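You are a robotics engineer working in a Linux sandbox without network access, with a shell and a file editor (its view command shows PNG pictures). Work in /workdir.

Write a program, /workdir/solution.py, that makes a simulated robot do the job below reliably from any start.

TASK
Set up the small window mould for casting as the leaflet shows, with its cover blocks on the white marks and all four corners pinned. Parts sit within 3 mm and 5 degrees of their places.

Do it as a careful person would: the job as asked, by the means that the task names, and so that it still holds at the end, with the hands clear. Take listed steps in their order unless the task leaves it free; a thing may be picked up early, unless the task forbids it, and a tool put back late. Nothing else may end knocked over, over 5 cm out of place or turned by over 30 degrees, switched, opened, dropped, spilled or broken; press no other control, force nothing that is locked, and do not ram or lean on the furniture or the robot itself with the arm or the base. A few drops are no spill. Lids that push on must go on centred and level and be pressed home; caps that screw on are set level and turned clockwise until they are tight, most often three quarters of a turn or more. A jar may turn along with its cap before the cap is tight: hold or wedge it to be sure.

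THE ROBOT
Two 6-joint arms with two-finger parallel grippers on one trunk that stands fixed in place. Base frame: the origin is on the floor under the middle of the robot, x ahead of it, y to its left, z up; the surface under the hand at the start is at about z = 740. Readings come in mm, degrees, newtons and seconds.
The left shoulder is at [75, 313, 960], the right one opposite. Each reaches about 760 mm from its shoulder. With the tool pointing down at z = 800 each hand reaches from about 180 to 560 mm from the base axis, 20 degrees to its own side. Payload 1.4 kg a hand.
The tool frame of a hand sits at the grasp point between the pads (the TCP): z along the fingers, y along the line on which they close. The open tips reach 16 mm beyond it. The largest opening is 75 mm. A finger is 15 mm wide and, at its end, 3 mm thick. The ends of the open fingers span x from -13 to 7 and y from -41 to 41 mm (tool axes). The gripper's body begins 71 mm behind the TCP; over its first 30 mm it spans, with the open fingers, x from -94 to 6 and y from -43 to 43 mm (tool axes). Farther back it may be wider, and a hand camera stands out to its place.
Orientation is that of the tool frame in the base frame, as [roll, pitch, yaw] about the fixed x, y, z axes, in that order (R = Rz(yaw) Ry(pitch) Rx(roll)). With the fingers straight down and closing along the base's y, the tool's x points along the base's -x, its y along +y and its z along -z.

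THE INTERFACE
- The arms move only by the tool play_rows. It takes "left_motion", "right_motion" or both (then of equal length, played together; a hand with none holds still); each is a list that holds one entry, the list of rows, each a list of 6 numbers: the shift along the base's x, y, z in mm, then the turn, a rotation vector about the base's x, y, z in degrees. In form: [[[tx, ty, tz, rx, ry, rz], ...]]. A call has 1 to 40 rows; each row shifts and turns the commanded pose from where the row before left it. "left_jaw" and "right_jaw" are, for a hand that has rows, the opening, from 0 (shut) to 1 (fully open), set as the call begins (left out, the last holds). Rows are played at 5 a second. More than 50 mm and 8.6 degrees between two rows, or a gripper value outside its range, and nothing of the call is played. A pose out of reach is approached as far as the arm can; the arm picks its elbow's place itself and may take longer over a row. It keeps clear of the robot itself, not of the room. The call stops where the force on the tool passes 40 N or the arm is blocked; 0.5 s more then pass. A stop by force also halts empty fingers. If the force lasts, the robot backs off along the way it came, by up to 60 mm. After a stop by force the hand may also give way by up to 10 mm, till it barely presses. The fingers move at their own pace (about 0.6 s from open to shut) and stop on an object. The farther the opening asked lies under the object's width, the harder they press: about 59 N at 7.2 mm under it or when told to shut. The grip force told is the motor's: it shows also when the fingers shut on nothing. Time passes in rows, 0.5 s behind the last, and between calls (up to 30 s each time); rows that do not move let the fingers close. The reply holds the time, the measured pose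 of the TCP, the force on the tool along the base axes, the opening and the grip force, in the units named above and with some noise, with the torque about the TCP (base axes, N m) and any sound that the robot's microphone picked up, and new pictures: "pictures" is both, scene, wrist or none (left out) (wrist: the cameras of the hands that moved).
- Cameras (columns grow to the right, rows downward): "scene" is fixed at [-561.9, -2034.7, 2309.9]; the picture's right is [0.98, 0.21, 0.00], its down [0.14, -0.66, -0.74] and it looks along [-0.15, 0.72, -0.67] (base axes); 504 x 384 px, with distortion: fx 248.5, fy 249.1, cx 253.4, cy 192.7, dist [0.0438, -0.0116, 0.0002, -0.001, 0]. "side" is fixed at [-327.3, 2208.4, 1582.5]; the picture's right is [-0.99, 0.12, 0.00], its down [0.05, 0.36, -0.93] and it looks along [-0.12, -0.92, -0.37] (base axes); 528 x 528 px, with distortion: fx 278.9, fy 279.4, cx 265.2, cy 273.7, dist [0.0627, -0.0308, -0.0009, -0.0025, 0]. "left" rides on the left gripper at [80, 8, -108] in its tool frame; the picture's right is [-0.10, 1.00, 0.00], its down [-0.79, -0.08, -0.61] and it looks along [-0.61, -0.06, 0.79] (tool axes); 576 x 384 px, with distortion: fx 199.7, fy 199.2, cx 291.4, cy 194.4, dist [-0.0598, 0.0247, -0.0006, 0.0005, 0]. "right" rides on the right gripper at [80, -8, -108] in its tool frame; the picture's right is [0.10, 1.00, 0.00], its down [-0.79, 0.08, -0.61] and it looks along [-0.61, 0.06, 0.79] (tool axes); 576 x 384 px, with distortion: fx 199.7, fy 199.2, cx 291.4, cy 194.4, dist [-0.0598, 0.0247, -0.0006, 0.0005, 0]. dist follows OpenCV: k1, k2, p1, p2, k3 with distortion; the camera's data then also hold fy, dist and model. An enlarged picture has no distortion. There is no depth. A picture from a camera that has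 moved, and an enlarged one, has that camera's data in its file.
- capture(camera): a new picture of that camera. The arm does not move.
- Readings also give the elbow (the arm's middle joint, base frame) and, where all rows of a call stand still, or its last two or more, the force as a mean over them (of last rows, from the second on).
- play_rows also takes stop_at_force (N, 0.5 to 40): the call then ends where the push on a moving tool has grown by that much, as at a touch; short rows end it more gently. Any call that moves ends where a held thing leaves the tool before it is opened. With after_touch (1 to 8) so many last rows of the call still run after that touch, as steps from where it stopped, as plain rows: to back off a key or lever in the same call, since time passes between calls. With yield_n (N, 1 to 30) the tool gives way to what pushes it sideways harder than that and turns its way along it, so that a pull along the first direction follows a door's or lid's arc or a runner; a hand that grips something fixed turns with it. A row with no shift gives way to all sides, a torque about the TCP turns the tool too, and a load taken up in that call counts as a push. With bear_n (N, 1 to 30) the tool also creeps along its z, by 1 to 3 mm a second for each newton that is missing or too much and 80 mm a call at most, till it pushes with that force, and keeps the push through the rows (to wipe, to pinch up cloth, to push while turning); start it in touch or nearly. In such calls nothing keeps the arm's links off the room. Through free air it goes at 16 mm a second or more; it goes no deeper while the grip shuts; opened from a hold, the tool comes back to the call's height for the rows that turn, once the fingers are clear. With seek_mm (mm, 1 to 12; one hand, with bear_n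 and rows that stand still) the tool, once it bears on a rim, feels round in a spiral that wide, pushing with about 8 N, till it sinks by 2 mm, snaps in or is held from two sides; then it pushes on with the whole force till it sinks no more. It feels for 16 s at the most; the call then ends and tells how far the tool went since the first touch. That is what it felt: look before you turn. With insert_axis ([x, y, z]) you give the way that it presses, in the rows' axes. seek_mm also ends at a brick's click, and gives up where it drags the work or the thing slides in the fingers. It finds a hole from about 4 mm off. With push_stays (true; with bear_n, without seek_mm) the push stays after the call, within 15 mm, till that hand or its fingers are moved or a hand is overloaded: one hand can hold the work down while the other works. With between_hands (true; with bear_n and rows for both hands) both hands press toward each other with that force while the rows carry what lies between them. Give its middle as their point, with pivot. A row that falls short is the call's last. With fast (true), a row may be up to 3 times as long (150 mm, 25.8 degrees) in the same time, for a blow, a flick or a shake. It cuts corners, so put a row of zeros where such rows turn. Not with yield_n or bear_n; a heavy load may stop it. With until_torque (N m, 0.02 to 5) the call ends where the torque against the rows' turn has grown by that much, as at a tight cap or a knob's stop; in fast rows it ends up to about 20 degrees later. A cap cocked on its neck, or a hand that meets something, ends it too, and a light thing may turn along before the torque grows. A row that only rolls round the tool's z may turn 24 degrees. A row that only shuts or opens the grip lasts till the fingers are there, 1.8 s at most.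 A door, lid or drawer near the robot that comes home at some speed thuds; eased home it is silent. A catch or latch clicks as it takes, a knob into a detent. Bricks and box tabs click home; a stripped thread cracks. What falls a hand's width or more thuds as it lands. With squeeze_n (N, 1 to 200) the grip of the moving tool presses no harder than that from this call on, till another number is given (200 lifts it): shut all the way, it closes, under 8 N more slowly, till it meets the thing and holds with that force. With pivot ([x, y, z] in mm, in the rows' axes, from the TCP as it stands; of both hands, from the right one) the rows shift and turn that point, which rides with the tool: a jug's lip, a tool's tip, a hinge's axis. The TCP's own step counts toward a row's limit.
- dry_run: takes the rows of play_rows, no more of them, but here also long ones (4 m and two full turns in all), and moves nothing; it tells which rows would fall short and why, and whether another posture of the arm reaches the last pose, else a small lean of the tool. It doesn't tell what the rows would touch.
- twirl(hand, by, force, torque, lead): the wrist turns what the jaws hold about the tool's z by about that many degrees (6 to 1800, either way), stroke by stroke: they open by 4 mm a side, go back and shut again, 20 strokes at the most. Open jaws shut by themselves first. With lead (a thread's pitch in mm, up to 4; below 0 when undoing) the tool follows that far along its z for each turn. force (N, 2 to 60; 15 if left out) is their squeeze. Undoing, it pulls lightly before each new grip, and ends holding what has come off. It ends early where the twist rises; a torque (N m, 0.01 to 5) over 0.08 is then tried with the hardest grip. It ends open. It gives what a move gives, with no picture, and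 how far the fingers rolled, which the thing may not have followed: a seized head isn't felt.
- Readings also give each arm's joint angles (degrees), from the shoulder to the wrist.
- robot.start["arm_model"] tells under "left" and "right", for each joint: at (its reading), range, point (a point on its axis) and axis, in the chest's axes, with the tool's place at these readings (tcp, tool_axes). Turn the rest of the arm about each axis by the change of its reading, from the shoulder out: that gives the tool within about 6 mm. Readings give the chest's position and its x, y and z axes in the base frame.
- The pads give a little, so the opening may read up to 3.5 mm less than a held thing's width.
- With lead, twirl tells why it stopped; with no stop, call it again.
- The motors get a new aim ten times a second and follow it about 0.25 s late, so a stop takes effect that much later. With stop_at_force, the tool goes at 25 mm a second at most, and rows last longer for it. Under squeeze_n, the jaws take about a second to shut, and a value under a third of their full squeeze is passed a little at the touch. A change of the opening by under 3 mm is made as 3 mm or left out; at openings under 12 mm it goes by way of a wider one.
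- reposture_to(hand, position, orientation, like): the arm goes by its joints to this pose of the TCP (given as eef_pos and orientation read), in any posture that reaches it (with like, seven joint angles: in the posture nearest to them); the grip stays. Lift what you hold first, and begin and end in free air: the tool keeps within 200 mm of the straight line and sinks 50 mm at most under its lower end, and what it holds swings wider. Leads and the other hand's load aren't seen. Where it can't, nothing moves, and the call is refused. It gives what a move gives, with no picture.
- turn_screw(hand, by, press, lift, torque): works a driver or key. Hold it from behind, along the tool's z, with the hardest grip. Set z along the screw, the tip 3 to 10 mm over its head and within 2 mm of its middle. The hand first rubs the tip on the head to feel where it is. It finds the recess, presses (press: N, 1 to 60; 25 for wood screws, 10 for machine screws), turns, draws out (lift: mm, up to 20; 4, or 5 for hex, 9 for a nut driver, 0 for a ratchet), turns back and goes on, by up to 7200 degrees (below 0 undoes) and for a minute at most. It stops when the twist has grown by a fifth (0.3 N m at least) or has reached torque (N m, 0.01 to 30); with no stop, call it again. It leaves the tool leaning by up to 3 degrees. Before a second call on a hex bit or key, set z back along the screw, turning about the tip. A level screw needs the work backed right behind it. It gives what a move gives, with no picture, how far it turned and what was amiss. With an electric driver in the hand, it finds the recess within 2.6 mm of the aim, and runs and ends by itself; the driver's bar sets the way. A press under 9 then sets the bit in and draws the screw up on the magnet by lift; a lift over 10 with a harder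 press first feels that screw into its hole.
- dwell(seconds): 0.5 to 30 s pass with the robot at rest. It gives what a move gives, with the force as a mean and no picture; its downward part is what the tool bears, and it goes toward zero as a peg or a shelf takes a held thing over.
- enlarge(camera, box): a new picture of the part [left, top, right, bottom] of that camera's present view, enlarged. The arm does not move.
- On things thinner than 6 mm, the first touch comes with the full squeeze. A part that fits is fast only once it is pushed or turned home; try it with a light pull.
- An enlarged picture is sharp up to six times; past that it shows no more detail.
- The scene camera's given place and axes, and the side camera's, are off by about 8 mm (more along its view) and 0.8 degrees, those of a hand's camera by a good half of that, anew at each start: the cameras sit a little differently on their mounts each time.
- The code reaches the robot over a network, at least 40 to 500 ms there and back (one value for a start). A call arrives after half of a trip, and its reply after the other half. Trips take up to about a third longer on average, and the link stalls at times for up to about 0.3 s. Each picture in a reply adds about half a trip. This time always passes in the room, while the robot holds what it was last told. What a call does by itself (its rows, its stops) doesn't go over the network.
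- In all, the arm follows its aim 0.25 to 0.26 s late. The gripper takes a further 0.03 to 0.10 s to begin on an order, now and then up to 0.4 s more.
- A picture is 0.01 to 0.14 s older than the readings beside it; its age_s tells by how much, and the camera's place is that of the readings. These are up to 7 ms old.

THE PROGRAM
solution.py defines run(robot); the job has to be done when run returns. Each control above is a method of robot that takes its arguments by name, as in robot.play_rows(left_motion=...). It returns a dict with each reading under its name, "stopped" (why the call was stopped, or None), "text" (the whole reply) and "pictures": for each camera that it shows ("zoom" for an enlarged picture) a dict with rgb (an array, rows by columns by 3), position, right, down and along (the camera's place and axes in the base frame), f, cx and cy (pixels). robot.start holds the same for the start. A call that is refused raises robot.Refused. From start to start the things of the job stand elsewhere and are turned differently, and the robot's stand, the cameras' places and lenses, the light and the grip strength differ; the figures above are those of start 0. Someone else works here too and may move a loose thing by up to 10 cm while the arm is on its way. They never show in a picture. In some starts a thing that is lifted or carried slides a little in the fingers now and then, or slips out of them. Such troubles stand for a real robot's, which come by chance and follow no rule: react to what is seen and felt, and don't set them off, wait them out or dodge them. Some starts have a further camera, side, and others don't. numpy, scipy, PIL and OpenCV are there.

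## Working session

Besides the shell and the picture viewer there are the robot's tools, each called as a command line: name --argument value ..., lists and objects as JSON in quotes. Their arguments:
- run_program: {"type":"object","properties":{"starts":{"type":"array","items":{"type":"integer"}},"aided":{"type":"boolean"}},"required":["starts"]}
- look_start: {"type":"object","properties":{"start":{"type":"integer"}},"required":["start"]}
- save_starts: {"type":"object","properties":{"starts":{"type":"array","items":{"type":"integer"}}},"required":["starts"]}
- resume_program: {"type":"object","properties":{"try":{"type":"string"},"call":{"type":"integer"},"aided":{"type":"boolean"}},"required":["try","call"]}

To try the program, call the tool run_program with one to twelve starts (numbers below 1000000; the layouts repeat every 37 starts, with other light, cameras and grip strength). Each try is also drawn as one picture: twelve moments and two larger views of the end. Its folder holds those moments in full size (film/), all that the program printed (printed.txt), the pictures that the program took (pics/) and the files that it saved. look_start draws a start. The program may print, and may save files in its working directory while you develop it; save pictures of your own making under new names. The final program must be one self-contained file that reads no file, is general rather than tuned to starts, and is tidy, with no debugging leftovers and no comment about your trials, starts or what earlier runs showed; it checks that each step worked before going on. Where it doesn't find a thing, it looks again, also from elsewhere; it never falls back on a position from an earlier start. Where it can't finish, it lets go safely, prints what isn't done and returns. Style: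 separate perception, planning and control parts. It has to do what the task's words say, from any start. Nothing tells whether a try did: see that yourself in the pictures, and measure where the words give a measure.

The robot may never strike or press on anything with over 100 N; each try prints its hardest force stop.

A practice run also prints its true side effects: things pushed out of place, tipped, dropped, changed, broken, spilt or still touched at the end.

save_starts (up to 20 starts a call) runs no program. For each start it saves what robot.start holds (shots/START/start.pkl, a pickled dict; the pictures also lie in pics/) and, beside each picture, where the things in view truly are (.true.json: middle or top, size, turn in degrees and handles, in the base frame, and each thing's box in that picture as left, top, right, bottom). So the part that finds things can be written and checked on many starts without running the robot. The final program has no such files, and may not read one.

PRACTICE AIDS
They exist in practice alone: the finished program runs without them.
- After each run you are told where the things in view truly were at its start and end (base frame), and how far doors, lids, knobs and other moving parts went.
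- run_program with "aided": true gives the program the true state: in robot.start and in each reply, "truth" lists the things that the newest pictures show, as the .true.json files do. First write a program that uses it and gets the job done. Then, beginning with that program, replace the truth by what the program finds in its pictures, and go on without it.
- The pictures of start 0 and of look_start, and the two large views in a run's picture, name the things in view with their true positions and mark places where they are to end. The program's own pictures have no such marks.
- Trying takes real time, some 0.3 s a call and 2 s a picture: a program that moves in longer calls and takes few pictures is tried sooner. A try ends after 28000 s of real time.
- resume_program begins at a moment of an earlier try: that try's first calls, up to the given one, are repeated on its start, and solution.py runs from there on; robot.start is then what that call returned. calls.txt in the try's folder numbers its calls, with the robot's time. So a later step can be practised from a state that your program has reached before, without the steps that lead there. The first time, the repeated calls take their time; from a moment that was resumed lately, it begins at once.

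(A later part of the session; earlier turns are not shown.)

```bash
cd /workdir; cat src/i_plan.py
```

```text
# ============================================================================ planning: grasps and moves

Move = collections.namedtuple('Move', 'risk hand thing grasp start end entry goal onward', defaults=[None])
Move.__doc__ = """A hand takes a thing from pose start to pose end, which it first meets at the height `entry`.

If there is an onward Move, the end is in the air and the other hand takes over there.
"""
Stand = collections.namedtuple('Stand', 'pose entry goal risks symmetry')
Stand.__doc__ = """A pose in which a thing is or could be, and for each hand and grasp its risk and the symmetry to use."""

LEAD = 35.0         # the empty hand comes and goes this far along its fingers
HOVER = 12.0        # a held thing is measured this high above where it first meets the mould
MOVE_RISK = 3.0     # what any move counts, on the scale of the risks below
TIP_CORNERS = np.array([(6, 0, 15.5, 1), (-6.5, 0, 15.5, 1)])
HAND_CORNERS = np.array([(x, y, z, 1) for x, wide, z in ((-94, 43, -68), (102, 10, -113)) for y in (wide, -wide)])


def clears(kind, grasp):
    """Whether the open hand stays clear of the thing itself."""
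    balls = hand_balls(grasp.width + JAW_PLAY)
    return (kind.shape.distance(carry(grasp.tool, balls[:, :3])) - balls[:, 3]).min() > 2


@functools.cache
def usable_grasps(kind):
    return [grasp for grasp in kind.grasps if clears(kind, grasp)]


def tip_heights(tools, widths):
    """The height of the lowest corner of the open fingertips."""
    return (tools[..., 2, :] @ TIP_CORNERS.T).min(-1) - np.abs(tools[..., 2, 1]) * (widths / 2 + 2.5)


def tool_risks(hand, room, kg, tools, widths, rise, slop=0.0):
    """The risk of bringing the hand to each tool pose, opened for the width, and lifting a load from there.

    A fingertip may just brush the table, and other things by `slop` mm.
    Without a room, this is a quick and hopeful estimate from the arm's reach.
    """
    lowest = np.minimum(tip_heights(tools, widths) + 2, (tools[:, 2] @ HAND_CORNERS.T).min(1)) - TABLE
    index, risks = np.flatnonzero((tools[:, 2, 2] < -0.35) & (lowest > 1)), np.full(len(tools), np.inf)
    tools, widths, tight = tools[index], widths[index], np.exp(-lowest[index] / 1.8)
    spare = slack(backward(hand.side, inv(hand.model.stand) @ tools) - hand.model.x[6:12]) + 1
    for poses in (tools, tools @ shift(z=-LEAD), moved(tools, rise * Z)) if room else ():
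        for width in np.unique(widths):
            some = np.flatnonzero((spare > 1.5) & (tight < 0.65) & (widths == width))
            if len(some):
                qs = hand.model.joints(poses[some])
                sag = gravity_torques(qs, [(5, kg, FLANGE[:3, 3])]) / hand.STIFFNESS
                spare[some] = np.minimum.reduce([spare[some], slack(qs), slack(qs - sag) + 1])
                balls = hand_balls(width + JAW_PLAY)
                gaps = room.gaps(poses[some], balls, cap=12, floor=False) + slop
                tight[some] += np.exp(-np.maximum(np.minimum(gaps, body_gaps(hand.side, qs - sag, balls, 12)), 0) / 1.8)
    risk = 4 * tight + 3 * np.exp(-np.maximum(spare, 0) / 3) + 1 + tools[:, 2, 2]
    risks[index] = np.where((spare > 1.5) & (tight < 0.65), risk, np.inf)
    return risks


def nips(thing, hand, room, slop, count=20):
    """The best rough grasps of a small thing where it lies: askew, with tilted jaws, or by its near edge."""
    kind, grasps, tools = thing.kind, [], []
    corners, middle = carry(thing.pose, kind.painted.corners), carry(thing.pose, kind.middle)
    heading = np.degrees(np.arctan2(*(middle - hand.model.shoulder_place)[1::-1]))
    for yaw, lean, spin, short in itertools.product((0, 9, -9, 20, -20, 40, -40, 65, -65, 90, -90), (0, 20, 38, 48, 53, 56, 58, 60, 62),
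                                                    (0, 15, -15, 30, -30, 42, -42, 55, -55), (0, 3, 6)):
        R = tool_turn(heading + yaw, lean) @ rot('z', spin)
        across = (corners - middle) @ R[:, 1]
        width = 2 * round(np.ptp(across) / 2)
        tool = frame(R, middle + R[:, 1] * (across.min() + across.max()) / 2) @ shift(0.5, 0, -12.5 - short)
        raised = max(corners[:, 2].min() - tip_heights(tool, width), 0)
        tools.append(shift(z=raised) @ tool)
        grasps.append(Grasp(inv(thing.pose) @ tools[-1], width, True, 3.5 + width / 10 + short / 2.5 + raised / 2 + 3 * abs(R[2, 1])))
    risks = tool_risks(hand, room, kind.kg, np.array(tools), np.array([grasp.width for grasp in grasps]), HOVER, slop)
    order = np.argsort(risks + [grasp.cost for grasp in grasps])[:np.isfinite(risks).sum()]
    return list(itertools.islice((grasps[i] for i in order if clears(kind, grasps[i])), count))


def free_places(kind, rest, room, is_bare, rng, count):
    """Random poses in which a thing could be set down to rest so, on the bench or on the mould's plate."""
    size = 40 * count
    places = np.c_[rng.uniform((-190, -520), (370, 520), (size, 2)), np.zeros(size)]
    yaws = np.where(rng.uniform(size=size) < 0.5, rng.uniform(0, 360, size), 90 * rng.integers(4, size=size))
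    rest = shift(*-carry(rest, kind.centre)[:2]) @ rest
    poses = np.array([flat(*place, yaw) @ rest for place, yaw in zip(places, yaws)])
    feet = (poses[:, :2, :3] @ kind.outline.T + poses[:, :2, 3:]).transpose(0, 2, 1)
    on_plate = (np.abs(feet) < PLATE - 4).all((1, 2))
    poses[~on_plate, 2, 3] += TABLE
    free = room.gaps(moved(poses, 12 * Z), held_balls(kind, IDENTITY), cap=13) > 11.5
    return poses[free & (on_plate | (is_bare(feet).mean(1) > 0.8))][:count]


def entry_of(thing):
    """How far a thing has to rise to come clear of what it rests in."""
    if is_standing_pin(thing):
        return PIN.entry
    in_mould = any(norm(thing.centre - carry(goal, thing.kind.centre)) < 20 for goal in thing.kind.goals)
    return thing.kind.entry if in_mould else 6.0


def obstacle_over(thing, others, lowest):
    """One of the others that the thing would meet on rising straight up, from `lowest` mm above its pose on."""
    for rise, other in itertools.product(np.arange(lowest, entry_of(thing) + HOVER, 6), others):
        if other is not thing and other.centre[2] > thing.centre[2] + lowest - 25 * (lowest == 0):
            least = 5 if lowest == 0 and other.goal is None else 0.5
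            if distances_between(Thing(thing.kind, shift(z=rise) @ thing.pose), other).min() < least:
                return other
    return None


class Transport:
    """The ways in which the hands could take one thing from where it is to other Stands.

    Grasps like those of the shunned Moves count as riskier.
    """

    def __init__(self, scout, thing, shunned, slop, nipping=False):
        self.scout, self.thing, self.hands, self.slop = scout, thing, scout.hands, slop
        self.rooms = [scout.room(hand, thing, PARKED) for hand in self.hands]
        self.grasps = usable_grasps(thing.kind) + [
            grasp for hand, room in zip(self.hands, self.rooms) if nipping for grasp in nips(thing, hand, room, slop)]
        self.tools, self.widths, self.rough, costs = (np.array(column) for column in zip(*self.grasps))
        self.costs = np.tile(MOVE_RISK + costs, (2, 1))
        for move in (move for move in shunned if move.thing.kind is thing.kind):
            alike = norm(self.tools[:, :3, :3] - move.grasp.tool[:3, :3], axis=(1, 2)) < 0.3
            self.costs[self.hands.index(move.hand)] += 0.3 + 1.2 * alike
        self.start = self.stand(thing.pose, entry_of(thing))

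    @property
    def awkwardness(self):
        """The least risk of picking the thing up."""
        return (self.start.risks + self.costs).min() - MOVE_RISK

    def stand(self, pose, entry, goal=None, chosen=True, rooms=None):
        kind = self.thing.kind
        tools = pose @ kind.symmetries[:, None] @ self.tools
        risks = np.full((2, *tools.shape[:2]), np.inf)
        chosen = np.broadcast_to(chosen & ~(self.rough & (goal is not None)), self.costs.shape)
        for row, some, hand, room in zip(risks, chosen, self.hands, rooms or self.rooms):
            found = tool_risks(hand, room, kind.kg, tools[:, some].reshape(-1, 4, 4), np.tile(self.widths[some], len(tools)),
                               entry + HOVER, self.slop * (pose is self.thing.pose))
            row[:, some] = found.reshape(len(tools), -1)
        return Stand(pose, entry, goal, risks.min(1), risks.argmin(1))

    def move(self, start, end):
        """The least risky Move from Stand to Stand."""
        risks = start.risks + end.risks + self.costs
        h, g = np.unravel_index(np.argmin(risks), risks.shape)
        poses = (stand.pose @ self.thing.kind.symmetries[stand.symmetry[h, g]] for stand in (start, end))
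        return Move(risks[h, g], self.hands[h], self.thing, self.grasps[g], *poses, end.entry, end.goal)

    def by_way_of(self, spots, start, end, chosen, direct):
        """The first Move on the safest way from Stand to Stand, on which the thing may be set down at spots and taken anew.

        Spots are rated hopefully until they come to lie on the best way. Returns None if there is no way.
        """
        stands = [self.stand(*spot, chosen=chosen, rooms=(None, None)) for spot in spots] + [end]
        risks = np.array([stand.risks for stand in stands])
        toll = np.array([norm(pose[:2, 3]) / 400 + (entry == 0) for pose, entry in spots])
        unchecked, last = np.r_[np.ones(len(spots), bool), False], len(spots)
        for count in range(200 if spots else 0):
            left = np.r_[np.full(last, np.inf), 0]
            for _ in range(4):
                onward = (risks + left[:, None, None]).min(0) + self.costs
                left[:-1] = (risks[:-1] + onward).min((1, 2)) + toll + unchecked[:-1] * count / 8
            totals = (start.risks + self.costs + risks).min((1, 2)) + left
            chain = [np.argmin(totals if direct else totals[:-1])]
            if not np.isfinite(totals[chain[0]]):
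                return None
            while chain[-1] != last:
                chain.append(np.argmin((risks[chain[-1]] + self.costs + risks).min((1, 2)) + left))
            if not unchecked[chain].any():
                return self.move(start, stands[chain[0]])._replace(risk=totals[chain[0]])
            for k in (k for k in chain if unchecked[k]):
                stands[k] = self.stand(*spots[k], chosen=chosen)
                risks[k], unchecked[k] = stands[k].risks, False
        return None

    def roundabout(self, start, goal, direct=True, aside=False):
        """The first Move on a way to the goal that leads over other places, or None. `aside` keeps these off the plate."""
        kind, scout, end = self.thing.kind, self.scout, self.stand(goal, self.thing.kind.entry, goal)
        if np.isinf(start.risks.min() + end.risks.min()):
            return None
        spots = [(other, kind.entry) for other in scout.open_goals(kind) if other is not goal and kind.shape.endless and not aside]
        for rests, chosen in ((kind.rests[:1], np.isfinite(start.risks) | np.isfinite(end.risks)), (kind.rests, True)):
            for rest in rests:
                places = free_places(kind, rest, self.rooms[0], scout.is_bare, scout.rng, 500 // len(rests))
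                spots += [(pose, 0.0) for pose in places if not aside or (np.abs(pose[:2, 3]) > PLATE).any()]
            move = self.by_way_of(spots, start, end, chosen, direct and not aside)
            if move:
                return move
        return None

    def handover(self, goal):
        """A Move in which one hand lifts and turns a toppled thing, for the other to take it and stand it up; or None."""
        rng, kind, offers = self.scout.rng, self.thing.kind, []
        for place, yaw, roll in rng.uniform(((-90, -90, 140), (0, 0, 0), (20, 20, 20)), ((120, 90, 220), (360,) * 3, (70,) * 3), (600, 3, 3)):
            pose = frame(rot('z', yaw[0]) @ rot('x', roll[0]), place)
            air = self.stand(pose, 0.0, rooms=(None, None))
            giving, taking = (self.start.risks + air.risks + self.costs).min(1), (air.risks + self.costs)[:, ~self.rough].min(1)
            offers += [(giving[h] + taking[1 - h], h, pose) for h in (0, 1)]
        for risk, h, pose in sorted(offers, key=lambda offer: offer[0])[:12]:
            giver, gives = self.hands[h], (np.arange(2) == h)[:, None]
            lift = self.move(self.start, self.stand(pose, 0.0, chosen=gives))
            if np.isfinite(lift.risk):
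                beside = self.scout.room(self.hands[1 - h], self.thing, giver.model.joints(lift.end @ lift.grasp.tool))
                air = self.stand(pose, 0.0, chosen=~gives & ~self.rough, rooms=(beside, beside))
                onward = self.roundabout(air, goal, direct=False)
                if onward:
                    return lift._replace(onward=onward)
        return None


class Planner:
    """Chooses the next Move in the room that a Scout keeps."""

    def __init__(self, scout):
        self.scout, self.shunned = scout, []

    def next_move(self, kind, only=None):
        """A Move towards filling the goals of a kind, or None. What is in the way is taken away first.

        Only if nothing else helps may the fingers brush what lies beside the thing.
        """
        goals, loose = self.scout.open_goals(kind), [t for t in self.scout.all_of(kind) if t.goal is None]
        others = [t for t in self.scout.things if t.kind in STEPS and (t.goal is None or STEPS.index(t.kind) > STEPS.index(kind))]
        blocking = [t for t in (obstacle_over(Thing(kind, goal), others, 0) for goal in goals) if t]
        uncovered = [t for t in loose if obstacle_over(t, others, 3) is None]
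        due = [t for t in loose if t is only] or blocking or [t for t in loose if any(t.bound_for is goal for goal in goals)]
        thing = (due or uncovered or loose)[0]
        for _ in range(3):
            cover = obstacle_over(thing, others, 3)
            thing, due = (cover, [cover]) if cover else (thing, due)
        free = [goal for goal in goals if obstacle_over(Thing(kind, goal), [t for t in others if t is not thing], 0) is None]
        for slop in (0, 3, 7):
            if thing.kind is not kind or not free:
                move = self.detour(thing, thing.kind.goals[0] if thing.goal is None else thing.goal, slop, aside=True)
            else:
                move = (due and self.towards([thing], [goal for goal in free if goal is thing.bound_for], slop)
                        or due and self.towards([thing], free, slop) or self.towards(uncovered, free, slop))
            if move:
                return move
        return None

    def towards(self, things, goals, slop):
        """The next Move that one of the things makes towards one of the goals: the hardest goal first, if all can be filled."""
        easy, options = 2 * MOVE_RISK + 2, []
        for thing in things if goals else ():
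            ways = Transport(self.scout, thing, self.shunned, slop)
            options.append([(ways.move(ways.start, ways.stand(goal, thing.kind.entry, goal)), ways.awkwardness) for goal in goals])
        direct = [min(column, key=lambda option: (min(option[0].risk, easy), option[1]))[0] for column in zip(*options)]
        for move in sorted(direct, key=lambda move: move.risk * (1 if len(things) < len(goals) else -1)):
            best = move if move.risk <= easy else self.detour(move.thing, move.goal, slop)
            if best:
                move.thing.bound_for = move.goal
                return best
        return None

    def detour(self, thing, goal, slop, aside=False):
        """The first Move on any way to the goal, or None."""
        ways = Transport(self.scout, thing, self.shunned, slop)
        if thing.kind.small and not is_standing_pin(thing) and ways.awkwardness > 6:
            ways = Transport(self.scout, thing, self.shunned, slop, nipping=True)
        toppled = thing.kind in (LONG_WALL, SHORT_WALL) and lean_of(thing.pose) > 20
        return ways.roundabout(ways.start, goal, aside=aside) or (ways.handover(goal) if toppled else None)


def drift(thing, point):
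    """How far, sideways, a part in the mould has a point of it from where its goal would have it."""
    return (carry(thing.pose @ inv(thing.goal), point) - point) * (1, 1, 0)


def way_in(move, things):
    """The poses through which a held thing goes down into its place, from the one at which it is measured.

    Long walls lean on their dowels from inside, which leaves the most room between them. A short wall
    has a millimetre to spare, so it dips one end in first and feels along to the long wall with it.
    """
    kind, end = move.thing.kind, move.end
    walls = {k: [t for t in things if t.kind is k and t.goal is not None] for k in (LONG_WALL, SHORT_WALL)}
    top = shift(z=move.entry + HOVER)
    if move.goal is None:
        return np.array([top @ end, end])
    if kind is LONG_WALL:
        return np.array([top @ end, shift(z=6) @ end, end @ shift(y=1.2)])
    if kind is SHORT_WALL:
        end = shift(*np.mean([drift(wall, end[:3, 3]) for wall in walls[LONG_WALL]], axis=0)) @ end
        dips = [(-3, 65, 3), (-3, 50, 3), (1.5, 50, 3), (2.5, 50, 3), (2, 44, 0.5), (0, 38, 0), (0, 0, 0)]
        return np.array([end @ frame(rot('y', tilt), (x, 0, z)) for x, z, tilt in dips])
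    if kind is PIN:
        wall = min(walls[SHORT_WALL], key=lambda wall: norm(wall.centre - end[:3, 3]))
        end = shift(*drift(wall, end[:3, 3])) @ end
    return np.array([top @ end, end])
```

```bash
cd /workdir; cat src/c_parts.py; cat src/j_control.py
```

```text
def mirrored(solids, axes='xy'):
    flips = itertools.product(*[(1, -1) if axis in axes else (1,) for axis in 'xyz'])
    return [solid * flip for flip in flips for solid in solids]


def turns(axis, count):
    return [frame(rot(axis, 360 * i / count)) for i in range(count)]


Grasp = collections.namedtuple('Grasp', 'tool width rough cost')
Grasp.__doc__ = """The tool's pose in a thing's frame and the thing's width there. A rough grasp may turn the thing in the jaws."""
JAW_PLAY = 9.0
LEVEL = np.eye(3)


def pinches(point, across, down, width, depths, cost=0.0, leans=range(-54, 55, 6), rough=False):
    """Grasps that close along `across` on a point, which lies `depth` from the TCP towards the fingertips.

    A shallower hold costs more.
    """
    upright = np.c_[np.cross(across, down), across, down]
    return [Grasp(frame(upright @ rot('y', lean), point) @ shift(0.5, 0, -depth), width, rough, cost + depth / 10)
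            for lean, depth in itertools.product(leans, depths)]


class Kind:
    """What is known beforehand about one kind of thing.

    rests are its poses on a level surface at z = 0, the usual one first; after a fall it may be in one of `lies`.
    stored is its pose in its holder. painted is the part of its shape that has its colour and on which it rests.
    goals are its places in the mould; from `entry` above them it first meets the mould, and `press` N seat it.
    colour is (hue, hue's half width, least and most saturation) against the bench's wood, see Shot.tint.
    """

    def __init__(self, name, shape, hull=None, kg=0.0, centre=(0, 0, 0), symmetries=(IDENTITY,), rests=(LEVEL,), falls=(),
                 stored=(), grasps=(), goals=(), entry=0.0, press=0.0, squeeze=200, colour=None, painted=None):
        self.name, self.shape, self.kg, self.centre, self.colour = name, shape, kg, np.array(centre, float), colour
        self.boxes = np.array([(solid.min(0), solid.max(0)) for solid in hull or shape.solids])
        self.symmetries, self.stored, self.painted = np.array(symmetries), list(stored), painted or shape
        self.lies = [frame(R, (0, 0, -(self.painted.corners @ R[2]).min())) for R in (*rests, *falls)]
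        self.rests = self.lies[:len(rests)]
        self.middle = (self.painted.corners.min(0) + self.painted.corners.max(0)) / 2
        self.grasps, self.goals, self.entry, self.press, self.squeeze = list(grasps), list(goals), entry, press, squeeze
        self.radius = norm(shape.corners - self.centre, axis=1).max()
        self.small = self.radius < 50
        self.axes = np.eye(3) if len(symmetries) < 24 else np.eye(3)[[np.ptp(shape.corners, axis=0).argmax()]]
        self.outline = shape.points[np.unique((shape.points / max(self.radius / 12, 4)).round(), axis=0, return_index=True)[1]]


class Thing:
    """A thing in the room; `goal` is the place in the mould that it is in, `bound_for` one that it is on its way to."""

    def __init__(self, kind, pose):
        self.kind, self.pose, self.goal, self.bound_for = kind, pose, None, None

    @property
    def centre(self):
        return carry(self.pose, self.kind.centre)

    @property
    def features(self):
        """Groups of points that tell best where the thing is: all of a small one, else its two ends."""
        points = self.kind.outline
        ends = [points] if self.kind.small else [points[side * points[:, 0] > points[:, 0].max() - 32] for side in (1, -1)]
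        return [carry(self.pose, group) for group in ends]

    def misfit(self, pose):
        """By how many mm and degrees the thing is off a pose."""
        kind = self.kind
        cosines = ((kind.axes @ (pose @ kind.symmetries)[:, :3, :3].transpose(0, 2, 1)) * (kind.axes @ self.pose[:3, :3].T)).sum(2)
        off = carry(inv(pose), self.centre) - kind.centre
        return norm(off * (1, 0.5 if kind.shape.endless else 1, 0.6)), np.degrees(np.arccos(min(cosines.min(1).max(), 1)))


def mould_kind():
    """The pallet with its core. Its frame, on the plate's top with x away from the robot, is the world frame."""
    plate, ends = box(-149.8, 149.8, -184.8, 184.8, -4.6, 0), mirrored([box(-72.5, 72.5, 107.1, 110, 0, 31.9)], 'y')
    notches = (-66, -22, 22, 66)
    lefts = [[(-110, 19.3), (-110, 31.9)]] + [[(y + 6.5, 19.3), (y + 6.5, 28.9), (y + 8.5, 31.9)] for y in notches]
    rights = [[(y - 6.5, 19.3), (y - 6.5, 28.9), (y - 8.5, 31.9)] for y in notches] + [[(110, 19.3), (110, 31.9)]]
    sides = [box(69.5, 72.5, -110, 110, 0, 19.3)] + [prism(a + b, 69.5, 72.5) for a, b in zip(lefts, rights)]
    post = np.vstack([box(59, 69, 96.5, 106.5, 0, 36), box(59, 65, 96.5, 102.5, 44, 44)[::2]])
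    studs = mirrored([post, lathe(127.5, 110, [(0, 3.5), (11, 3.5), (16, 1.4)])])
    marks = [(x, y, 0.1) + np.array([(1, 1, 0), (1, -1, 0), (-1, -1, 0), (-1, 1, 0)]) * (16.1, 13.1, 0) for x, y in MARKS]
    return Kind('mould', Shape([plate] + ends + mirrored(sides, 'x') + studs, marks, spacing=1.5),
                hull=[plate] + ends + mirrored([box(69.5, 72.5, -110, 110, 0, 31.9)], 'x') + studs)


def round_bar(length, radius):
    return Shape([lathe(0, 0, [(-length / 2, radius), (length / 2, radius)])[:, [2, 0, 1]]], swell=0.3, endless=True)


X, Y, Z = np.eye(3)
TABLE, PLATE = -5.0, np.array([150, 185])
MARKS = np.array([(92.5, 100), (92.5, -100), (-92.5, -100), (-92.5, 100)])
MOULD = mould_kind()
TOPPLED = [rot('x', roll) for roll in (90, -90, 30, 60, -45)]

BLOCK = Kind(
    'cover block', Shape(mirrored([prism([(14, 0), (0, 0), (13, 17), (7, 17), (0, 8.9)], -10, 10)], 'y')),
    hull=[box(-10, 10, -14, 14, 0, 17)], kg=0.02, centre=(0, 0, 8), symmetries=turns('z', 2),
    rests=[LEVEL, rot('y', 90), rot('x', -93.4), rot('x', 180)],
    grasps=[grasp for z in (8, 11) for y, across, width in ((0, X, 20), (8, X, 20), (-8, X, 20), (0, Y, 27))
            for grasp in pinches((0, y, z), across, -Z, width, (11.5, 13.5), abs(y) / 10)]
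    + [grasp for y in (12, -12) for grasp in pinches((0, y, 12.5), X, -Z, 20, (13.5,), 1.6)]
    + [grasp for across, width in ((X, 20), (Y, 27))
       for grasp in pinches((0, 0, 8.5), across, Z, width, (12.5,), 0.5, range(-120, 121, 6))],
    goals=[flat(x, y, 0, 90) for x, y in MARKS], squeeze=20, colour=(139, 28, 0.035, 0.2))
ROD = Kind(
    'ribbed rod', round_bar(270, 2.8), kg=0.06, symmetries=[a @ b for a in turns('z', 2) for b in turns('x', 24)],
    stored=[shift(z=19)], grasps=pinches((0, 0, 0), Y, -Z, 6, (9, 12, 14)),
    goals=[flat(x, 0, 13.5, 90) for x in (92.5, -92.5)], entry=6.5, colour=(-25, 16, 0.08, 0.5))
BAR = Kind(
    'grille bar', round_bar(200, 6), kg=0.178, symmetries=ROD.symmetries,
    stored=[shift(z=22)], grasps=pinches((0, 0, 0), Y, -Z, 12, (8, 12, 14)),
    goals=[flat(0, y, 25.4) for y in (66, 22, -22, -66)], entry=12.5, colour=(130, 22, 0.055, 0.3))
FRAME = Kind(
    'core frame', Shape(mirrored([box(-110, 110, 69.5, 72.5, 0, 18)], 'y') + mirrored([box(107, 110, -72.5, 72.5, 0, 18)], 'x')
                        + [box(-7.5, 7.5, -72.5, 72.5, 2.5, 18)]),
    kg=0.43, centre=(0, 0, 10.5), symmetries=turns('z', 2),
    grasps=[grasp for y in (0, 22, -22, 44, -44) for grasp in pinches((0, y, 14.5), X, -Z, 15, (5, 9, 12), abs(y) / 20)]
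    + [grasp for x in (-22, 22) for grasp in pinches((x, 71, 11), Y, -Z, 3, (7,), 3, rough=True)],
    goals=[flat(0, 0, 31.9, 90)], entry=12.5, press=2, colour=(-86, 15, 0.11, 9))
BY_THE_FOOT = [grasp for across in (Z, -Z) for grasp in pinches((0, 16, 1.5), across, -Y, 3, (7, 11), 1, rough=True)]
LONG_WALL = Kind(
    'long wall', Shape([box(-176, 176, 0, 3, 0, 50), box(-176, 176, 0, 25, 0, 3)] + mirrored([box(151.3, 176, 0, 27, 47, 50)], 'x'),
                       bores=[(1, 110, 15, 0, 3, 4.4), (1, -110, 15, 0, 3, 4.4), (2, 164, 15, 47, 50, 4.7), (3, -164, 15, 47, 50, 4.7)]),
    kg=0.6, centre=(0, 5.7, 19), falls=TOPPLED,
    grasps=[grasp for across in (Y, -Y) for grasp in pinches((0, 1.5, 41), across, -Z, 3, (2, 8, 12))] + BY_THE_FOOT,
    goals=[flat(112.5, 0, 0, -90), flat(-112.5, 0, 0, 90)], entry=16, press=2, colour=(125, 15, 0.16, 9))
SHORT_WALL = Kind(
    'short wall', Shape([box(-139.5, 139.5, 0, 26, 50, 53), box(-112, 112, 0, 3, 0, 50), box(-111, 111, 0, 26, 0, 3)],
                        bores=[(0, 127.5, 14, 50, 53, 4.6), (0, -127.5, 14, 50, 53, 4.6)]),
    kg=0.5, centre=(0, 7.8, 28), falls=TOPPLED,
    grasps=[grasp for across in (Y, -Y) for grasp in pinches((0, 13, 51.5), across, -Z, 26, (2, 6, 10))] + BY_THE_FOOT,
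    goals=[flat(0, 150, 0, 0), flat(0, -150, 0, 180)], entry=50, press=2, colour=(-161, 18, 0.08, 9))
PIN_HEAD = lathe(0, 0, [(29.5, 8.85), (45.7, 8.85)])
PIN_LEANS = (8, 24, 36, 40, 44, 48, 52, 56, 62, 70, 80, 90, 100, 110, 118, 124, 130, 135, 140)
PIN = Kind(
    'corner pin', Shape([PIN_HEAD, lathe(0, 0, [(0, 1.45), (8, 4), (29.5, 4)])], swell=0.3),
    kg=0.03, centre=(0, 0, 33), symmetries=turns('z', 24),
    rests=[rot('y', 90), rot('y', 180)], falls=[LEVEL], stored=[shift(z=4.5)],
    grasps=pinches((0, 0, 39.5), Y, -Z, 18, (12, 14.7), leans=[sign * lean for sign in (1, -1) for lean in PIN_LEANS])
    + [grasp for across in (Z, -Z) for grasp in pinches((0, 0, 22.85), across, X, 46, (11,), 3, rough=True)],
    goals=[flat(x, y, 23.5) for x in (127.5, -127.5) for y in (164, -164)], entry=29.5, press=7, squeeze=40,
    colour=(0, 11, 0.16, 9), painted=Shape([PIN_HEAD]))
STEPS = (BLOCK, ROD, BAR, FRAME, LONG_WALL, SHORT_WALL, PIN)

RACK = Kind('bar rest', Shape(mirrored([box(62, 78, -110, 110, 0, 16)], 'x')),
            hull=mirrored([box(62, 78, -110, 110, 0, 23)], 'x') + [box(-62, 62, -84, 84, 0, 6)],
            centre=(0, 0, 8), symmetries=turns('z', 2), colour=(-56, 15, 0.06, 0.45))
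PIN_BLOCK = Kind('pin block', Shape([box(-42, 42, -42, 42, 0, 34)]), centre=(0, 0, 17), symmetries=turns('z', 4),
                 colour=(-60, 18, 0.06, 0.5))
TRUNK = Kind('trunk', Shape([box(-160, 160, -435, 435, 797, 858)], spacing=3),
             hull=[box(-160, 160, -435, 435, 797, 858), box(-70, 20, -50, 50, 858, 1500)]
             + mirrored([box(22, 98, 262, 338, 858, 915), box(10, 110, 250, 350, 915, 1000)], 'y'))
BENCH_BACK = Kind('back of the bench', Shape([box(388, 700, -175, 700, TABLE, 270), box(335, 700, -620, -280, TABLE, 46)], spacing=50))

# ============================================================================ control: one hand

class Trouble(Exception):
    """A step did not go as planned."""


class Hand:
    """Moves one arm and takes its pictures. Poses are true ones in the world; q are joint readings.

    The joints stick, so slow moves carry a dither that is just strong enough to free them.
    """

    DITHER, DITHER_PER_TORQUE = np.array([0.55, 0.35, -0.62, 0.46, 0.5, 0.38]), np.array([0, 0.095, 0, 0, 0, 0])
    STIFFNESS = np.array([1.4, 1.4, 1.4, 0.17, 0.17, 0.17])
    FULL_OPENING = 75.0

    def __init__(self, robot, side):
        self.robot, self.side = robot, side
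        self.held, self.grip, self.held_width, self.nudge, self.wood = None, None, 0.0, np.eye(4), []
        self._read(robot.start)
        self.model = ArmModel(side, inv(self.reading) @ camera_pose(robot.start['pictures'][side]))
        self.aim, self.bias, self.adrift = self.reading, np.zeros(6), True

    def _read(self, reply):
        turn = Rotation.from_euler('xyz', reply[self.side + '_orientation'], degrees=True)
        self.reading = frame(turn.as_matrix(), reply[self.side + '_eef_pos'])
        self.q, self.opening = backward(self.side, self.reading), reply[self.side + '_opening']
        self.posture = [float(angle) for angle in reply[self.side + '_joint angles']]
        self._place_held()
        return reply

    def _place_held(self):
        if self.held:
            self.held.pose = self.tool @ self.grip

    @property
    def weight(self):
        return 9.81 * self.held.kind.kg if self.held else 0.0

    def load(self, q, push=0.0):
        """The joint torques from what is held, while it or else the fingertips bear down on something with `push` N."""
        force = self.weight - np.asarray(push, float)[..., None]
        if not force.any():
            return np.zeros(q.shape)
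        place = FLANGE @ sided(self.side, self.grip @ shift(*self.held.kind.centre) if self.held else shift(z=15))
        return force * gravity_torques(q, [(5, 1 / 9.81, place[:3, 3])])

    def tools(self, q, push=0.0):
        """Tool poses for joint readings; nudge is what the last picture added to the arm's model."""
        return self.nudge @ self.model.tool(q, self.load(q, push))

    @property
    def tool(self):
        return self.tools(self.q)

    def believe(self, camera):
        """Takes the camera to be at this pose, for as long as the hand stays near."""
        self.nudge = camera @ inv(self.tool @ self.model.seat) @ self.nudge
        self._place_held()

    def joints(self, poses, push=0.0):
        poses = inv(self.nudge) @ poses
        qs = self.model.joints(poses)
        load = self.load(qs, push)
        return self.model.joints(poses, load) if load.any() else qs

    def _play(self, aims):
        """Sends the arm through joint aims, one row each, or several where a step is too long for a row."""
        rows = []
        for pose in forward(self.side, aims):
            for part in way(self.aim, pose, pace=34) if norm(step(self.aim, pose) * (1, 1, 1, 6, 6, 6)) > 48 else [pose]:
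                row = step(self.aim, part).round(1)
                self.aim = stepped(self.aim, row)
                rows.append(row.tolist())
        for first in range(0, len(rows), 40):
            reply = self._read(self.robot.play_rows(**{self.side + '_motion': [rows[first:first + 40]]}))
            stopped = reply['stopped'] or ('out of reach' in reply['text'] and 'it does not get any farther')
            if stopped or (self.held and not self.still_holds()):
                self.aim, self.adrift = self.reading, True
                raise Trouble(f'the {self.side} arm stopped: ' + (stopped or 'its fingers are empty'))

    def _aims(self, qs, push=0.0):
        return qs + self.bias - self.load(qs, push) / self.STIFFNESS

    def _dithered(self, aims, strength, rest):
        """The aims, with `rest` more rows at the last, shaken by a dither that dies away at the end."""
        aims = np.vstack([aims, np.tile(aims[-1], (rest, 1))])
        strength = np.r_[strength * np.ones(len(aims) - rest), np.linspace(1.2, 0.8, rest - 2), 0.45, 0]
        torques = np.abs(gravity_torques(aims, LINK_MASSES) + self.load(aims))
        beat = (-1.0) ** np.arange(len(aims)) * strength
        return aims + beat[:, None] * (self.DITHER + self.DITHER_PER_TORQUE * torques)

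    def resync(self):
        """Gives the arm, in free air, an absolute pose to hold, so that later rows add up from a known place."""
        aim = forward(self.side, self._aims(self.q))
        place, turn = aim[:3, 3].round(1), Rotation.from_matrix(aim[:3, :3]).as_euler('xyz', degrees=True).round(1)
        self._read(self.robot.reposture_to(hand=self.side, position=place.tolist(), orientation=turn.tolist(), like=self.posture))
        self.aim, self.adrift = frame(Rotation.from_euler('xyz', turn, degrees=True).as_matrix(), place), False

    def travel(self, qs, gaps, rest=3):
        """Follows a route, the slower the less room there is."""
        aims = np.vstack([backward(self.side, self.aim), self._aims(qs[1:])])
        sizes = stride(forward(self.side, aims), aims) + 1e-3
        pace = np.interp(np.minimum(gaps[1:], gaps[:-1]), (8, 15, Room.ROOMY), (4, 8, 22 if self.held else 32))
        way = np.cumsum(sizes) - sizes / 2
        pace = np.minimum(pace, 7 + 0.4 * np.minimum(way, sizes.sum() - way))
        pace = (pace + 0.4 * np.abs(way[:, None] - way)).min(1)
        clock = np.r_[0, np.cumsum(sizes / pace)]
        ticks = np.linspace(0, clock[-1], int(clock[-1]) + 2)[1:]
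        rows = np.stack([np.interp(ticks, clock, column) for column in aims.T], 1)
        self._play(self._dithered(rows, np.interp(np.interp(ticks, clock[1:], pace), (8, 12), (1.1, 0)), rest))

    def glide(self, poses, push=0.0, rest=8, dither=1.2):
        """A slow move with one row for each pose."""
        qs = self.joints(poses, push)
        if slack(qs).min() < 0.5:
            raise Trouble(f'a pose is out of the {self.side} arm\'s reach')
        self._play(self._dithered(self._aims(qs, push), dither, rest))

    def settle(self, pose, tolerance=0.9, tries=5):
        """Comes to rest at a pose close by, in free air. Returns what is left of the way there."""
        for attempt in range(tries):
            self.glide(pose[None], rest=13)
            self.bias = self.bias + (self.joints(pose) - self.q) * (0.8 if attempt == 0 else 0.5)
            miss = step(self.tool, pose)
            if norm(miss[:3] * (1, 1, 0.6)) < tolerance and norm(miss[3:]) < tolerance / 2:
                break
        return miss

    def _stand_still(self, **options):
        return self._read(self.robot.play_rows(**{self.side + '_motion': [[[0.0] * 6] * 2]}, **options))

    def set_jaw(self, width, squeeze=200):
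        self._stand_still(squeeze_n=squeeze, **{self.side + '_jaw': min(width / self.FULL_OPENING, 1.0)})

    def close_on(self, thing, grasp):
        """Shuts the fingers. Tells whether they stand as they would on the thing, which then counts as held."""
        self.set_jaw(0, thing.kind.squeeze)
        if max(grasp.width * (0.55 if grasp.rough else 1) - 3.8, 1.0) < self.opening < grasp.width + 1.5 + 3 * grasp.rough:
            self.held, self.grip, self.held_width = thing, inv(grasp.tool), self.opening
            self._place_held()
        return self.held is not None

    def still_holds(self):
        return self.opening > 0.4 * self.held_width

    def shoot(self, focus=()):
        """A Shot from here, with an enlarged picture of each group of points in focus."""
        pictures = [self._stand_still(pictures='wrist')['pictures'][self.side]]
        camera, view = self.tool @ self.model.seat, View(pictures[0])
        size = np.array([view.width, view.height])
        for points in focus:
            local = carry(inv(camera), points)
            pixels = view.project(local[view.shows(local)])
            if len(pixels):
                half = size / 2 * max(((np.ptp(pixels, axis=0) + 30) / size).max(), 0.22)
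                middle = np.clip((pixels.min(0) + pixels.max(0)) / 2, half, size - half)
                if half[0] < 0.36 * size[0]:
                    corners = np.r_[middle - half, middle + half].round().astype(int).tolist()
                    pictures.append(self.robot.enlarge(camera=self.side, box=corners)['pictures']['zoom'])
        return Shot(pictures, camera, self.model.camera_spread(self.q), self.model.seat, self.opening)
```

```bash
cd /workdir; cat src/g_chart.py; cat dev/p1.py dev/g9.py dev/s.py
```

```text
# ============================================================================ perception: finding things on the bench

BENCH = np.array([(x, y, TABLE) for x in range(-200, 401, 30) for y in range(-630, 631, 30)], float)
OFF_MOULD = (np.abs(BENCH[:, 0]) > 160) | (np.abs(BENCH[:, 1]) > 195)
MOULD_FEATURES = np.array([(x, y, 0.0) for x in (-110, 0, 110) for y in (-130, 0, 130)])


def view_worth(cameras, points, screens):
    """How well each camera shows each point: 1 if near, from above and clear of the hand.

    screens are (shape, pose, margin) of what else may be in the way.
    """
    rays = points - cameras[:, None, :3, 3]
    local, distance = rays @ cameras[:, :3, :3], norm(rays, axis=2)
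    x, y = np.moveaxis(local[..., :2] / np.maximum(local[..., 2:], 1), 2, 0)
    shown = (np.abs(x) < 1.35) & (y > -0.92) & (y < np.minimum(-0.18 + 1.1 * np.abs(x), 0.33))
    for shape, pose, margin in screens:
        local = carry(inv(pose), points)
        for row, eye in zip(shown, carry(inv(pose), cameras[:, :3, 3])):
            row[row] = ~shape.hides(eye, local[row], margin)
    return shown * np.clip((560 - distance) / 200, 0, 1) * np.clip((-rays[..., 2] / distance - 0.45) / 0.3, 0, 1)


def wood_tones(shot, things):
    """The tones of the bench's top in this shot, or None if it shows little of it."""
    cells = BENCH[OFF_MOULD][shot.shows(BENCH[OFF_MOULD], things)]
    if len(cells) < 60:
        return None
    u, v = shot.views[0].project(carry(inv(shot.camera), cells)).round().astype(int).T
    return np.median(shot.tones[v, u], axis=0)


def look_up(grid, low, cell, places):
    cells = np.clip((places - low) / cell, 0, np.array(grid.shape) - 1).astype(int)
    return grid[cells[..., 0], cells[..., 1]]


class Chart:
    """Part of the bench from above, as several shots show it. Rows run along x, columns along y."""

    CELL, COARSE = 2.5, 8

    def __init__(self, shots, trunk, low=(-240, -660), high=(440, 660)):
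        self.shots, self.trunk, self.low, self.layers = shots, trunk, np.array(low, float), {}
        self.size = np.ceil((np.array(high) - low) / self.CELL / self.COARSE).astype(int)

    def bareness(self):
        """A function that tells which (x, y) places show the bench's bare wood."""
        return functools.partial(look_up, self.layer(None, TABLE) > 0.3, self.low, self.CELL)

    def layer(self, colour, z):
        """At each cell of this height, the share of the views in which it has the colour."""
        if (colour, z) not in self.layers:
            grid = self.low + (np.indices(self.size).reshape(2, -1).T + 0.5) * self.CELL * self.COARSE
            points, size = np.c_[grid, np.full(len(grid), z)], tuple(self.size[::-1] * self.COARSE)
            total, weights = 0.0, 0.002
            for shot in self.shots:
                rays, view = points - shot.camera[:3, 3], shot.views[0]
                local, distance = rays @ shot.camera[:3, :3], norm(rays, axis=1)
                weight = np.clip((650 - distance) / 300, 0, 1) ** 2 * np.clip(-3 * rays[:, 2] / distance - 1, 0, 1)
                weight *= local[:, 2] > 0.42 * distance
                back = inv(self.trunk.pose)
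                weight *= ~self.trunk.kind.shape.hides(carry(back, shot.camera[:3, 3]), carry(back, points), 12)
                if weight.any():
                    pixels = cv2.resize(view.project(local).reshape(*self.size, 2).astype(np.float32), size)
                    seen = cv2.remap(np.dstack([shot.tint(colour), shot.unmasked]), pixels, None, cv2.INTER_LINEAR)
                    weight = cv2.resize(weight.reshape(self.size).astype(np.float32), size) * seen[..., 1] ** 2
                    total, weights = total + weight * seen[..., 0], weights + weight
            self.layers[colour, z] = (total / weights + np.zeros(size[::-1])).astype(np.float32)
        return self.layers[colour, z]

    def guesses(self, kind, rest, count):
        """The likeliest (score, pose) of a thing that rests so, from its colour inside its footprint and not around."""
        corners = carry(rest, kind.painted.corners)
        low, high = corners.min(0), corners.max(0)
        levels = [(low[2] + high[2]) / 2] if high[2] - low[2] < 21 else [low[2] + 1.5, high[2] - 1.5]
        pool = 1 if kind.small or len(levels) == 1 else 2
        middle, reach = (low + high) / 2 * (1, 1, 0), int((norm(high[:2] - low[:2]) / 2 + 15) / self.CELL / pool)
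        flat_grid = (np.indices((2 * reach + 1,) * 2).reshape(2, -1).T - reach) * self.CELL * pool + middle[:2]
        stencils = []
        for z in levels:
            distance = kind.painted.distance(carry(inv(rest), np.c_[flat_grid, np.full(len(flat_grid), z)]))
            inside, around = distance < 1.2 * pool - 0.4, (distance > 4) & (distance < 10)
            stencil = (inside / inside.sum() - 0.7 * around / around.sum()).reshape(2 * reach + 1, -1)
            layer = cv2.resize(self.layer(kind.colour, round(z, 1)), None, fx=1 / pool, fy=1 / pool, interpolation=cv2.INTER_AREA)
            stencils.append((layer, stencil.astype(np.float32)))
        period = 360 if len(kind.symmetries) == 1 else 180
        yaws = np.linspace(0, period, max(int(period * reach / 100), 1) if kind.painted is kind.shape else 1, endpoint=False)
        best, best_yaw = np.zeros_like(stencils[0][0]), np.zeros_like(stencils[0][0])
        for yaw in yaws:
            turn = cv2.getRotationMatrix2D((reach, reach), yaw, 1)
            score = np.mean([cv2.filter2D(layer, -1, cv2.warpAffine(stencil, turn, stencil.shape), borderType=cv2.BORDER_CONSTANT)
                             for layer, stencil in stencils], axis=0)
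            best_yaw[score > best], best = yaw, np.maximum(best, score)
        peaks = np.argwhere((best == ndimage.maximum_filter(best, 7)) & (best > 0.15))
        peaks = sorted(peaks, key=lambda cell: -best[tuple(cell)])[:count]
        return [(best[tuple(cell)], flat(*self.low + (cell + 0.5) * self.CELL * pool, 0, best_yaw[tuple(cell)]) @ shift(*-middle) @ rest)
                for cell in peaks]


def distances_between(thing, other):
    """How far the points along each thing's edges are from the other thing; negative if inside."""
    if norm(thing.centre - other.centre) > thing.kind.radius + other.kind.radius + 30:
        return np.array([30.0])
    return np.concatenate([b.kind.shape.distance(carry(inv(b.pose) @ a.pose, a.kind.outline)) for a, b in ((thing, other), (other, thing))])


def is_possible(thing, things, strict=True):
    """Whether the thing can be where it seems to be, beside the things that are known."""
    x, y, _ = thing.centre
    if not (-215 < x < 430 and abs(y) < 655):
        return False
    if is_standing_pin(thing):
        holders = [(t.centre, 45) for t in things if t.kind is PIN_BLOCK] + [(goal[:3, 3], 7) for goal in PIN.goals]
        if not any(norm((place - thing.centre)[:2]) < reach for place, reach in holders):
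            return False
        things = [other for other in things if other.kind is PIN]
    for other in (other for other in things if other.kind is not TRUNK):
        apart = distances_between(thing, other)
        if other.kind is thing.kind and (norm(other.centre - thing.centre) < 9 or np.mean(apart < 2) > 0.35):
            return False
        if apart.min() < (-1.2 if strict and other.kind in (LONG_WALL, SHORT_WALL, ROD) else -3.5):
            return False
    return True


def ground_map(things):
    """A function that tells the height of the highest known surface at (x, y) places."""
    low, cell, heights = np.array([-260, -700]), 2.0, np.full((380, 700), TABLE, np.float32)
    solids = [carry(t.pose, solid) for t in things if t.kind not in (TRUNK, BENCH_BACK) for solid in t.kind.shape.solids]
    for solid in sorted(solids, key=lambda solid: solid[:, 2].max()):
        outline = cv2.convexHull(((solid[:, :2] - low) / cell)[:, ::-1].astype(np.int32))
        cv2.fillConvexPoly(heights, outline, float(solid[:, 2].max()))
    return functools.partial(look_up, heights, low, cell)


def come_to_rest(thing, ground, leeway, slopes=(0,)):
    """Lays the thing on what is under it, at one of the slopes. Tells whether that was within `leeway` of its height."""
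    points, centre = carry(thing.pose, thing.kind.painted.points[::3]), thing.centre
    heights, arms = ground(points[:, :2]), (points - centre)[:, :2]
    near = heights < points[:, 2].min() + leeway + np.max(slopes) * norm(arms, axis=1)
    tilts = np.array(list(itertools.product(slopes, slopes)))
    rises = (np.where(near, heights, TABLE) - points[:, 2] - tilts @ arms.T).max(1)
    best = np.argmin(rises + 10 * norm(tilts, axis=1))
    about_y, about_x = np.degrees(np.arctan(tilts[best])) * (-1, 1)
    thing.pose = nudged(thing.pose, centre, (0, 0, rises[best], about_x, about_y, 0))
    return abs(rises[best]) < leeway


def best_shots(shots, thing, things, count=3):
    points = carry(thing.pose, thing.kind.outline[::3])
    worth = [shot.shows(points, things, thing).mean() / max(norm(thing.centre - shot.camera[:3, 3]), 200) ** 2
             if shot.shows(points).any() else 0 for shot in shots]
    return [shots[i] for i in np.argsort(worth)[::-1][:count] if worth[i] > 0.25 * max(worth)]


def laid_out(chart, kind, things):
    """Guessed (score, thing) of a kind, lying tidily on the bench or in its holder."""
    ground, guesses = ground_map(things), []
    holder_known = any(t.kind is (PIN_BLOCK if kind is PIN else RACK) for t in things)
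    for rest in kind.stored if kind.shape.endless else kind.rests[:1] + kind.stored:
        for score, pose in chart.guesses(kind, shift(z=TABLE) @ rest, 40):
            held_up = rest is kind.rests[0] or not holder_known or come_to_rest(Thing(kind, pose), ground, 6)
            if held_up and (np.abs(carry(pose, kind.centre)[:2]) > PLATE).any():
                guesses.append((score, Thing(kind, pose)))
    return guesses


def strewn(chart, kind, things):
    """Guessed (score, thing) of a kind, lying anyhow and on anything."""
    ground, guesses = ground_map(things), []
    slopes = (0,) if kind.small else np.linspace(-0.3, 0.3, 31)
    for rest in kind.lies[:1] if kind.small else kind.lies:
        alike = []
        for level in TABLE + np.arange(0, 61 if kind.small or kind.shape.endless else 41, 10):
            for score, pose in chart.guesses(kind, shift(z=level) @ rest, 12):
                thing = Thing(kind, pose)
                if come_to_rest(thing, ground, 8, slopes):
                    alike.append((score, thing))
        for score, thing in sorted(alike, key=lambda guess: -guess[0]):
            if not any(np.less(thing.misfit(other.pose), (9, 180 if kind.small else 8)).all() for _, other in guesses):
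                guesses.append((score, thing))
    return guesses


def loose_spread(thing):
    """The covariance of a pose that has been guessed for a thing lying anyhow."""
    return spread_of((2.5, 2.5, 2.5, 4, 4, 10) if thing.kind.small else (5, 5, 3, 6, 2, 1.5), rot('z', yaw_of(thing.pose)))


def find_things(chart, kind, things, count, fallen=False, phantoms=()):
    """Up to `count` further things of a kind: guessed from the chart, confirmed by their edges.

    Guesses count less near phantoms, things that turned out not to be there.
    """
    guesses = [(score - 0.3 * sum(t.kind is kind and norm(t.centre - thing.centre) < 0.15 * kind.radius + 10 for t in phantoms), thing)
               for score, thing in (strewn if fallen else laid_out)(chart, kind, things) if score > 0.25]
    fixtures, found = [t for t in things if t.kind in (MOULD, BENCH_BACK, PIN_BLOCK, kind)], []
    possible = (guess for guess in sorted(guesses, key=lambda guess: -guess[0]) if is_possible(guess[1], fixtures, not fallen))
    for score, thing in itertools.islice(possible, count + 4 + 2 * fallen):
        shots = best_shots(chart.shots, thing, things)
        if shots:
            cov = loose_spread(thing) if fallen else spread_of((2.5, 2.5, 0, 0, 0, 10) if kind.small else (5, 5, 0, 0, 0, 1))
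            fit, _ = best_fit(shots, thing, things, cov, tumbled_poses(thing) if fallen else rival_poses(thing))
            if fit.count > 25 and fit.support > 0.35:
                found.append((fit.support + 0.5 * score, thing))
                thing.dev = (fit.support, score)
    accepted = []
    for merit, thing in sorted(found, key=lambda entry: -entry[0]):
        if merit > (0.9 if kind.small else 0.7) - 0.1 * fallen and is_possible(thing, things + accepted, not fallen):
            accepted.append(thing)
    return accepted[:count]
import sys; sys.path.insert(0,'dev')
from lib import *
class FakeHand:
    STIFFNESS=Hand.STIFFNESS; held=None; q=PARKED
    def __init__(s,m): s.model=m; s.side=m.side
def fake(things,hands):
    J=Scout.__new__(Scout); J.things,J.hands,J.rng,J.floor,J.is_bare=things,hands,np.random.default_rng(0),TABLE,lambda f:np.ones(f.shape[:2]); return J
def simulate(things,hands,steps=None):
    J=fake(things,hands); P=Planner(J); out=[]
    for k in STEPS:
        if str(STEPS.index(k)) not in (steps or os.environ.get('K','0123456')):
            for t,g in zip(J.all_of(k),k.goals): t.pose=g; t.goal=g
            continue
        line=k.name.split()[0][:5]+':'; t0=time.time()
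        for _ in range(14):
            loose=[t for t in J.all_of(k) if t.goal is None]
            if not J.open_goals(k) or not loose: break
            m=P.next_move(k)
            if m is None:
                line+=' FAIL['+' '.join('%.0f,%.0f:%.1f'%(*t.centre[:2],Stand(P.rooms(t),k,t.pose,entry_of(t)).risks.min()) for t in loose)+']'
                for t,g in zip(loose,J.open_goals(k)): t.pose=g; t.goal=g
                break
            lean=lambda T:180-lean_of(T@m.grasp.tool)
            line+=f' {m.hand.side[0]}{m.risk:.1f}({lean(m.start):.0f},{lean(m.end):.0f})'+('DRAG' if not m.grasp.width else '*' if m.grasp.rough else '')+('' if m.thing.kind is k else m.thing.kind.name)+('' if m.goal is not None else '>%.0f,%.0f'%tuple(m.end[:2,3]))
            m.thing.pose=m.end; m.thing.goal=m.goal
        out.append(line+(f' {time.time()-t0:.0f}s' if time.time()-t0>5 else ''))
    return out
def scene(s):
    D=pickle.load(open(RUNS[s]+'/data.pkl','rb'))
    return [Thing(KINDS[n],P) for n,P in pickle.load(open(f'dev/found{s}.pkl','rb'))],[FakeHand(m) for m in models_of(D).values()]
if __name__=='__main__':
  for s in map(int,sys.argv[1:]): print(s,' | '.join(simulate(*scene(s))),flush=True)
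from g8 import *
def err(t,tr):
    if not tr: return 999,0
    x=min(tr,key=lambda x:norm(x.centre-t.centre)); d=norm(x.centre-t.centre)
    a=min(norm(rotvec((inv(x.pose@S)@t.pose)[:3,:3])) for S in t.kind.symmetries)
    return d,a
for s in map(int,sys.argv[1:]):
    S,truth,things=prepared(RUNS[s]); C=Chart(S,things[1]); t0=time.time(); line=f'{s}:'
    for k in (LONG_WALL,SHORT_WALL,FRAME,PIN_BLOCK,BAR,ROD,RACK,PIN,BLOCK):
        n=len(k.goals) or 1; tr=[x for x in truth if x.kind is k]
        rests=k.stored if k in(ROD,BAR) else k.rests+k.stored
        F=find_things(C,k,things,n+(k in(BLOCK,PIN)),rests); things+=F[:n]
        line+=f' {k.name.split()[-1]}'+('!' if len(F)<n else '')+'['+' '.join('%.0f/%.0f'%(100*t.dev[0],100*t.dev[1])+(':%.0f,%.0f'%err(t,tr) if max(err(t,tr)[0]/2,err(t,tr)[1]/8)>1 else '') for t in F)+']'
    print(line,round(time.time()-t0),flush=True)
    pickle.dump(([(t.kind.name,t.pose) for t in things]),open(f'dev/found{s}.pkl','wb'))
# compact summary of logs: python dev/s.py RUN [starts...]   (K=kind filter)
import sys,glob,re,os
run=sys.argv[1]; K=os.environ.get('K','')
for d in sorted(glob.glob(f'runs/{run}_start*'),key=lambda d:int(d.split('start')[1])):
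    if sys.argv[2:] and d.split('start')[1] not in sys.argv[2:]: continue
    out=[]; cur=None; err=''
    for l in open(d+'/log.txt'):
        l=l.rstrip(); c=lambda s:re.sub(r'\s+',' ',s).replace('[ ','[').replace(' ]',']').replace('. ',' ').replace('.]',']').replace('.,',',')
        if l.startswith('MOVE'):
            m=re.match(r'MOVE (\d+) (\w+) (\w+) (\w)\w+ risk(\S+) (\[.*?\]) lean(\d+) -> (\[.*?\]) lean(\d+) (\w+).*askew(\d)',l)
            out.append(f"{m[1]} {m[3] if m[3]!='wall' else m[2]} {m[4]}{m[5]}{'*'*int(m[11])} {c(m[6])}{m[7]}>{c(m[8])}{m[9]}{'' if m[10]=='goal' else ' '+m[10]}")
        elif l.startswith('      measure'): err=c(l[l.find(' err'):]).split(' yaw')[0] if ' err' in l else ''
        elif l.startswith('  lower'):
            if 'False' in l: out[-1]+=' F'+c(l.split('False ')[1]).rsplit(' ',3)[0]+']'
        elif l.startswith('  CHECK') and not out[-1][0].isdigit(): out.append('  '+c(l))
        elif l.startswith('  CHECK'): out[-1]+=' ok' if float(c(l).split('[')[-1].split()[0])<2 and float(c(l).split()[-1][:-1])<3 else ' OFF'+c(l.split('off ')[1])+err
        elif l.startswith('  stock'):
            if 'SHORT' in l or out: out.append('  '+c(l)[:90])
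        elif l.startswith(('    ','STATE','  picked')): pass
        elif l.startswith(('wall {','STOP','RECOVER')): pass
        else: out.append('  '+c(l)[:200])
    if K: out=[o for o in out if o.startswith(' ') or any(k in o.split()[1] for k in K.split(','))]
    if os.environ.get('B'): out=[o for o in out if not(o.endswith(' ok') and ' F[' not in o)]
    print('==',d.split('_')[1]); print('\n'.join(out))
```

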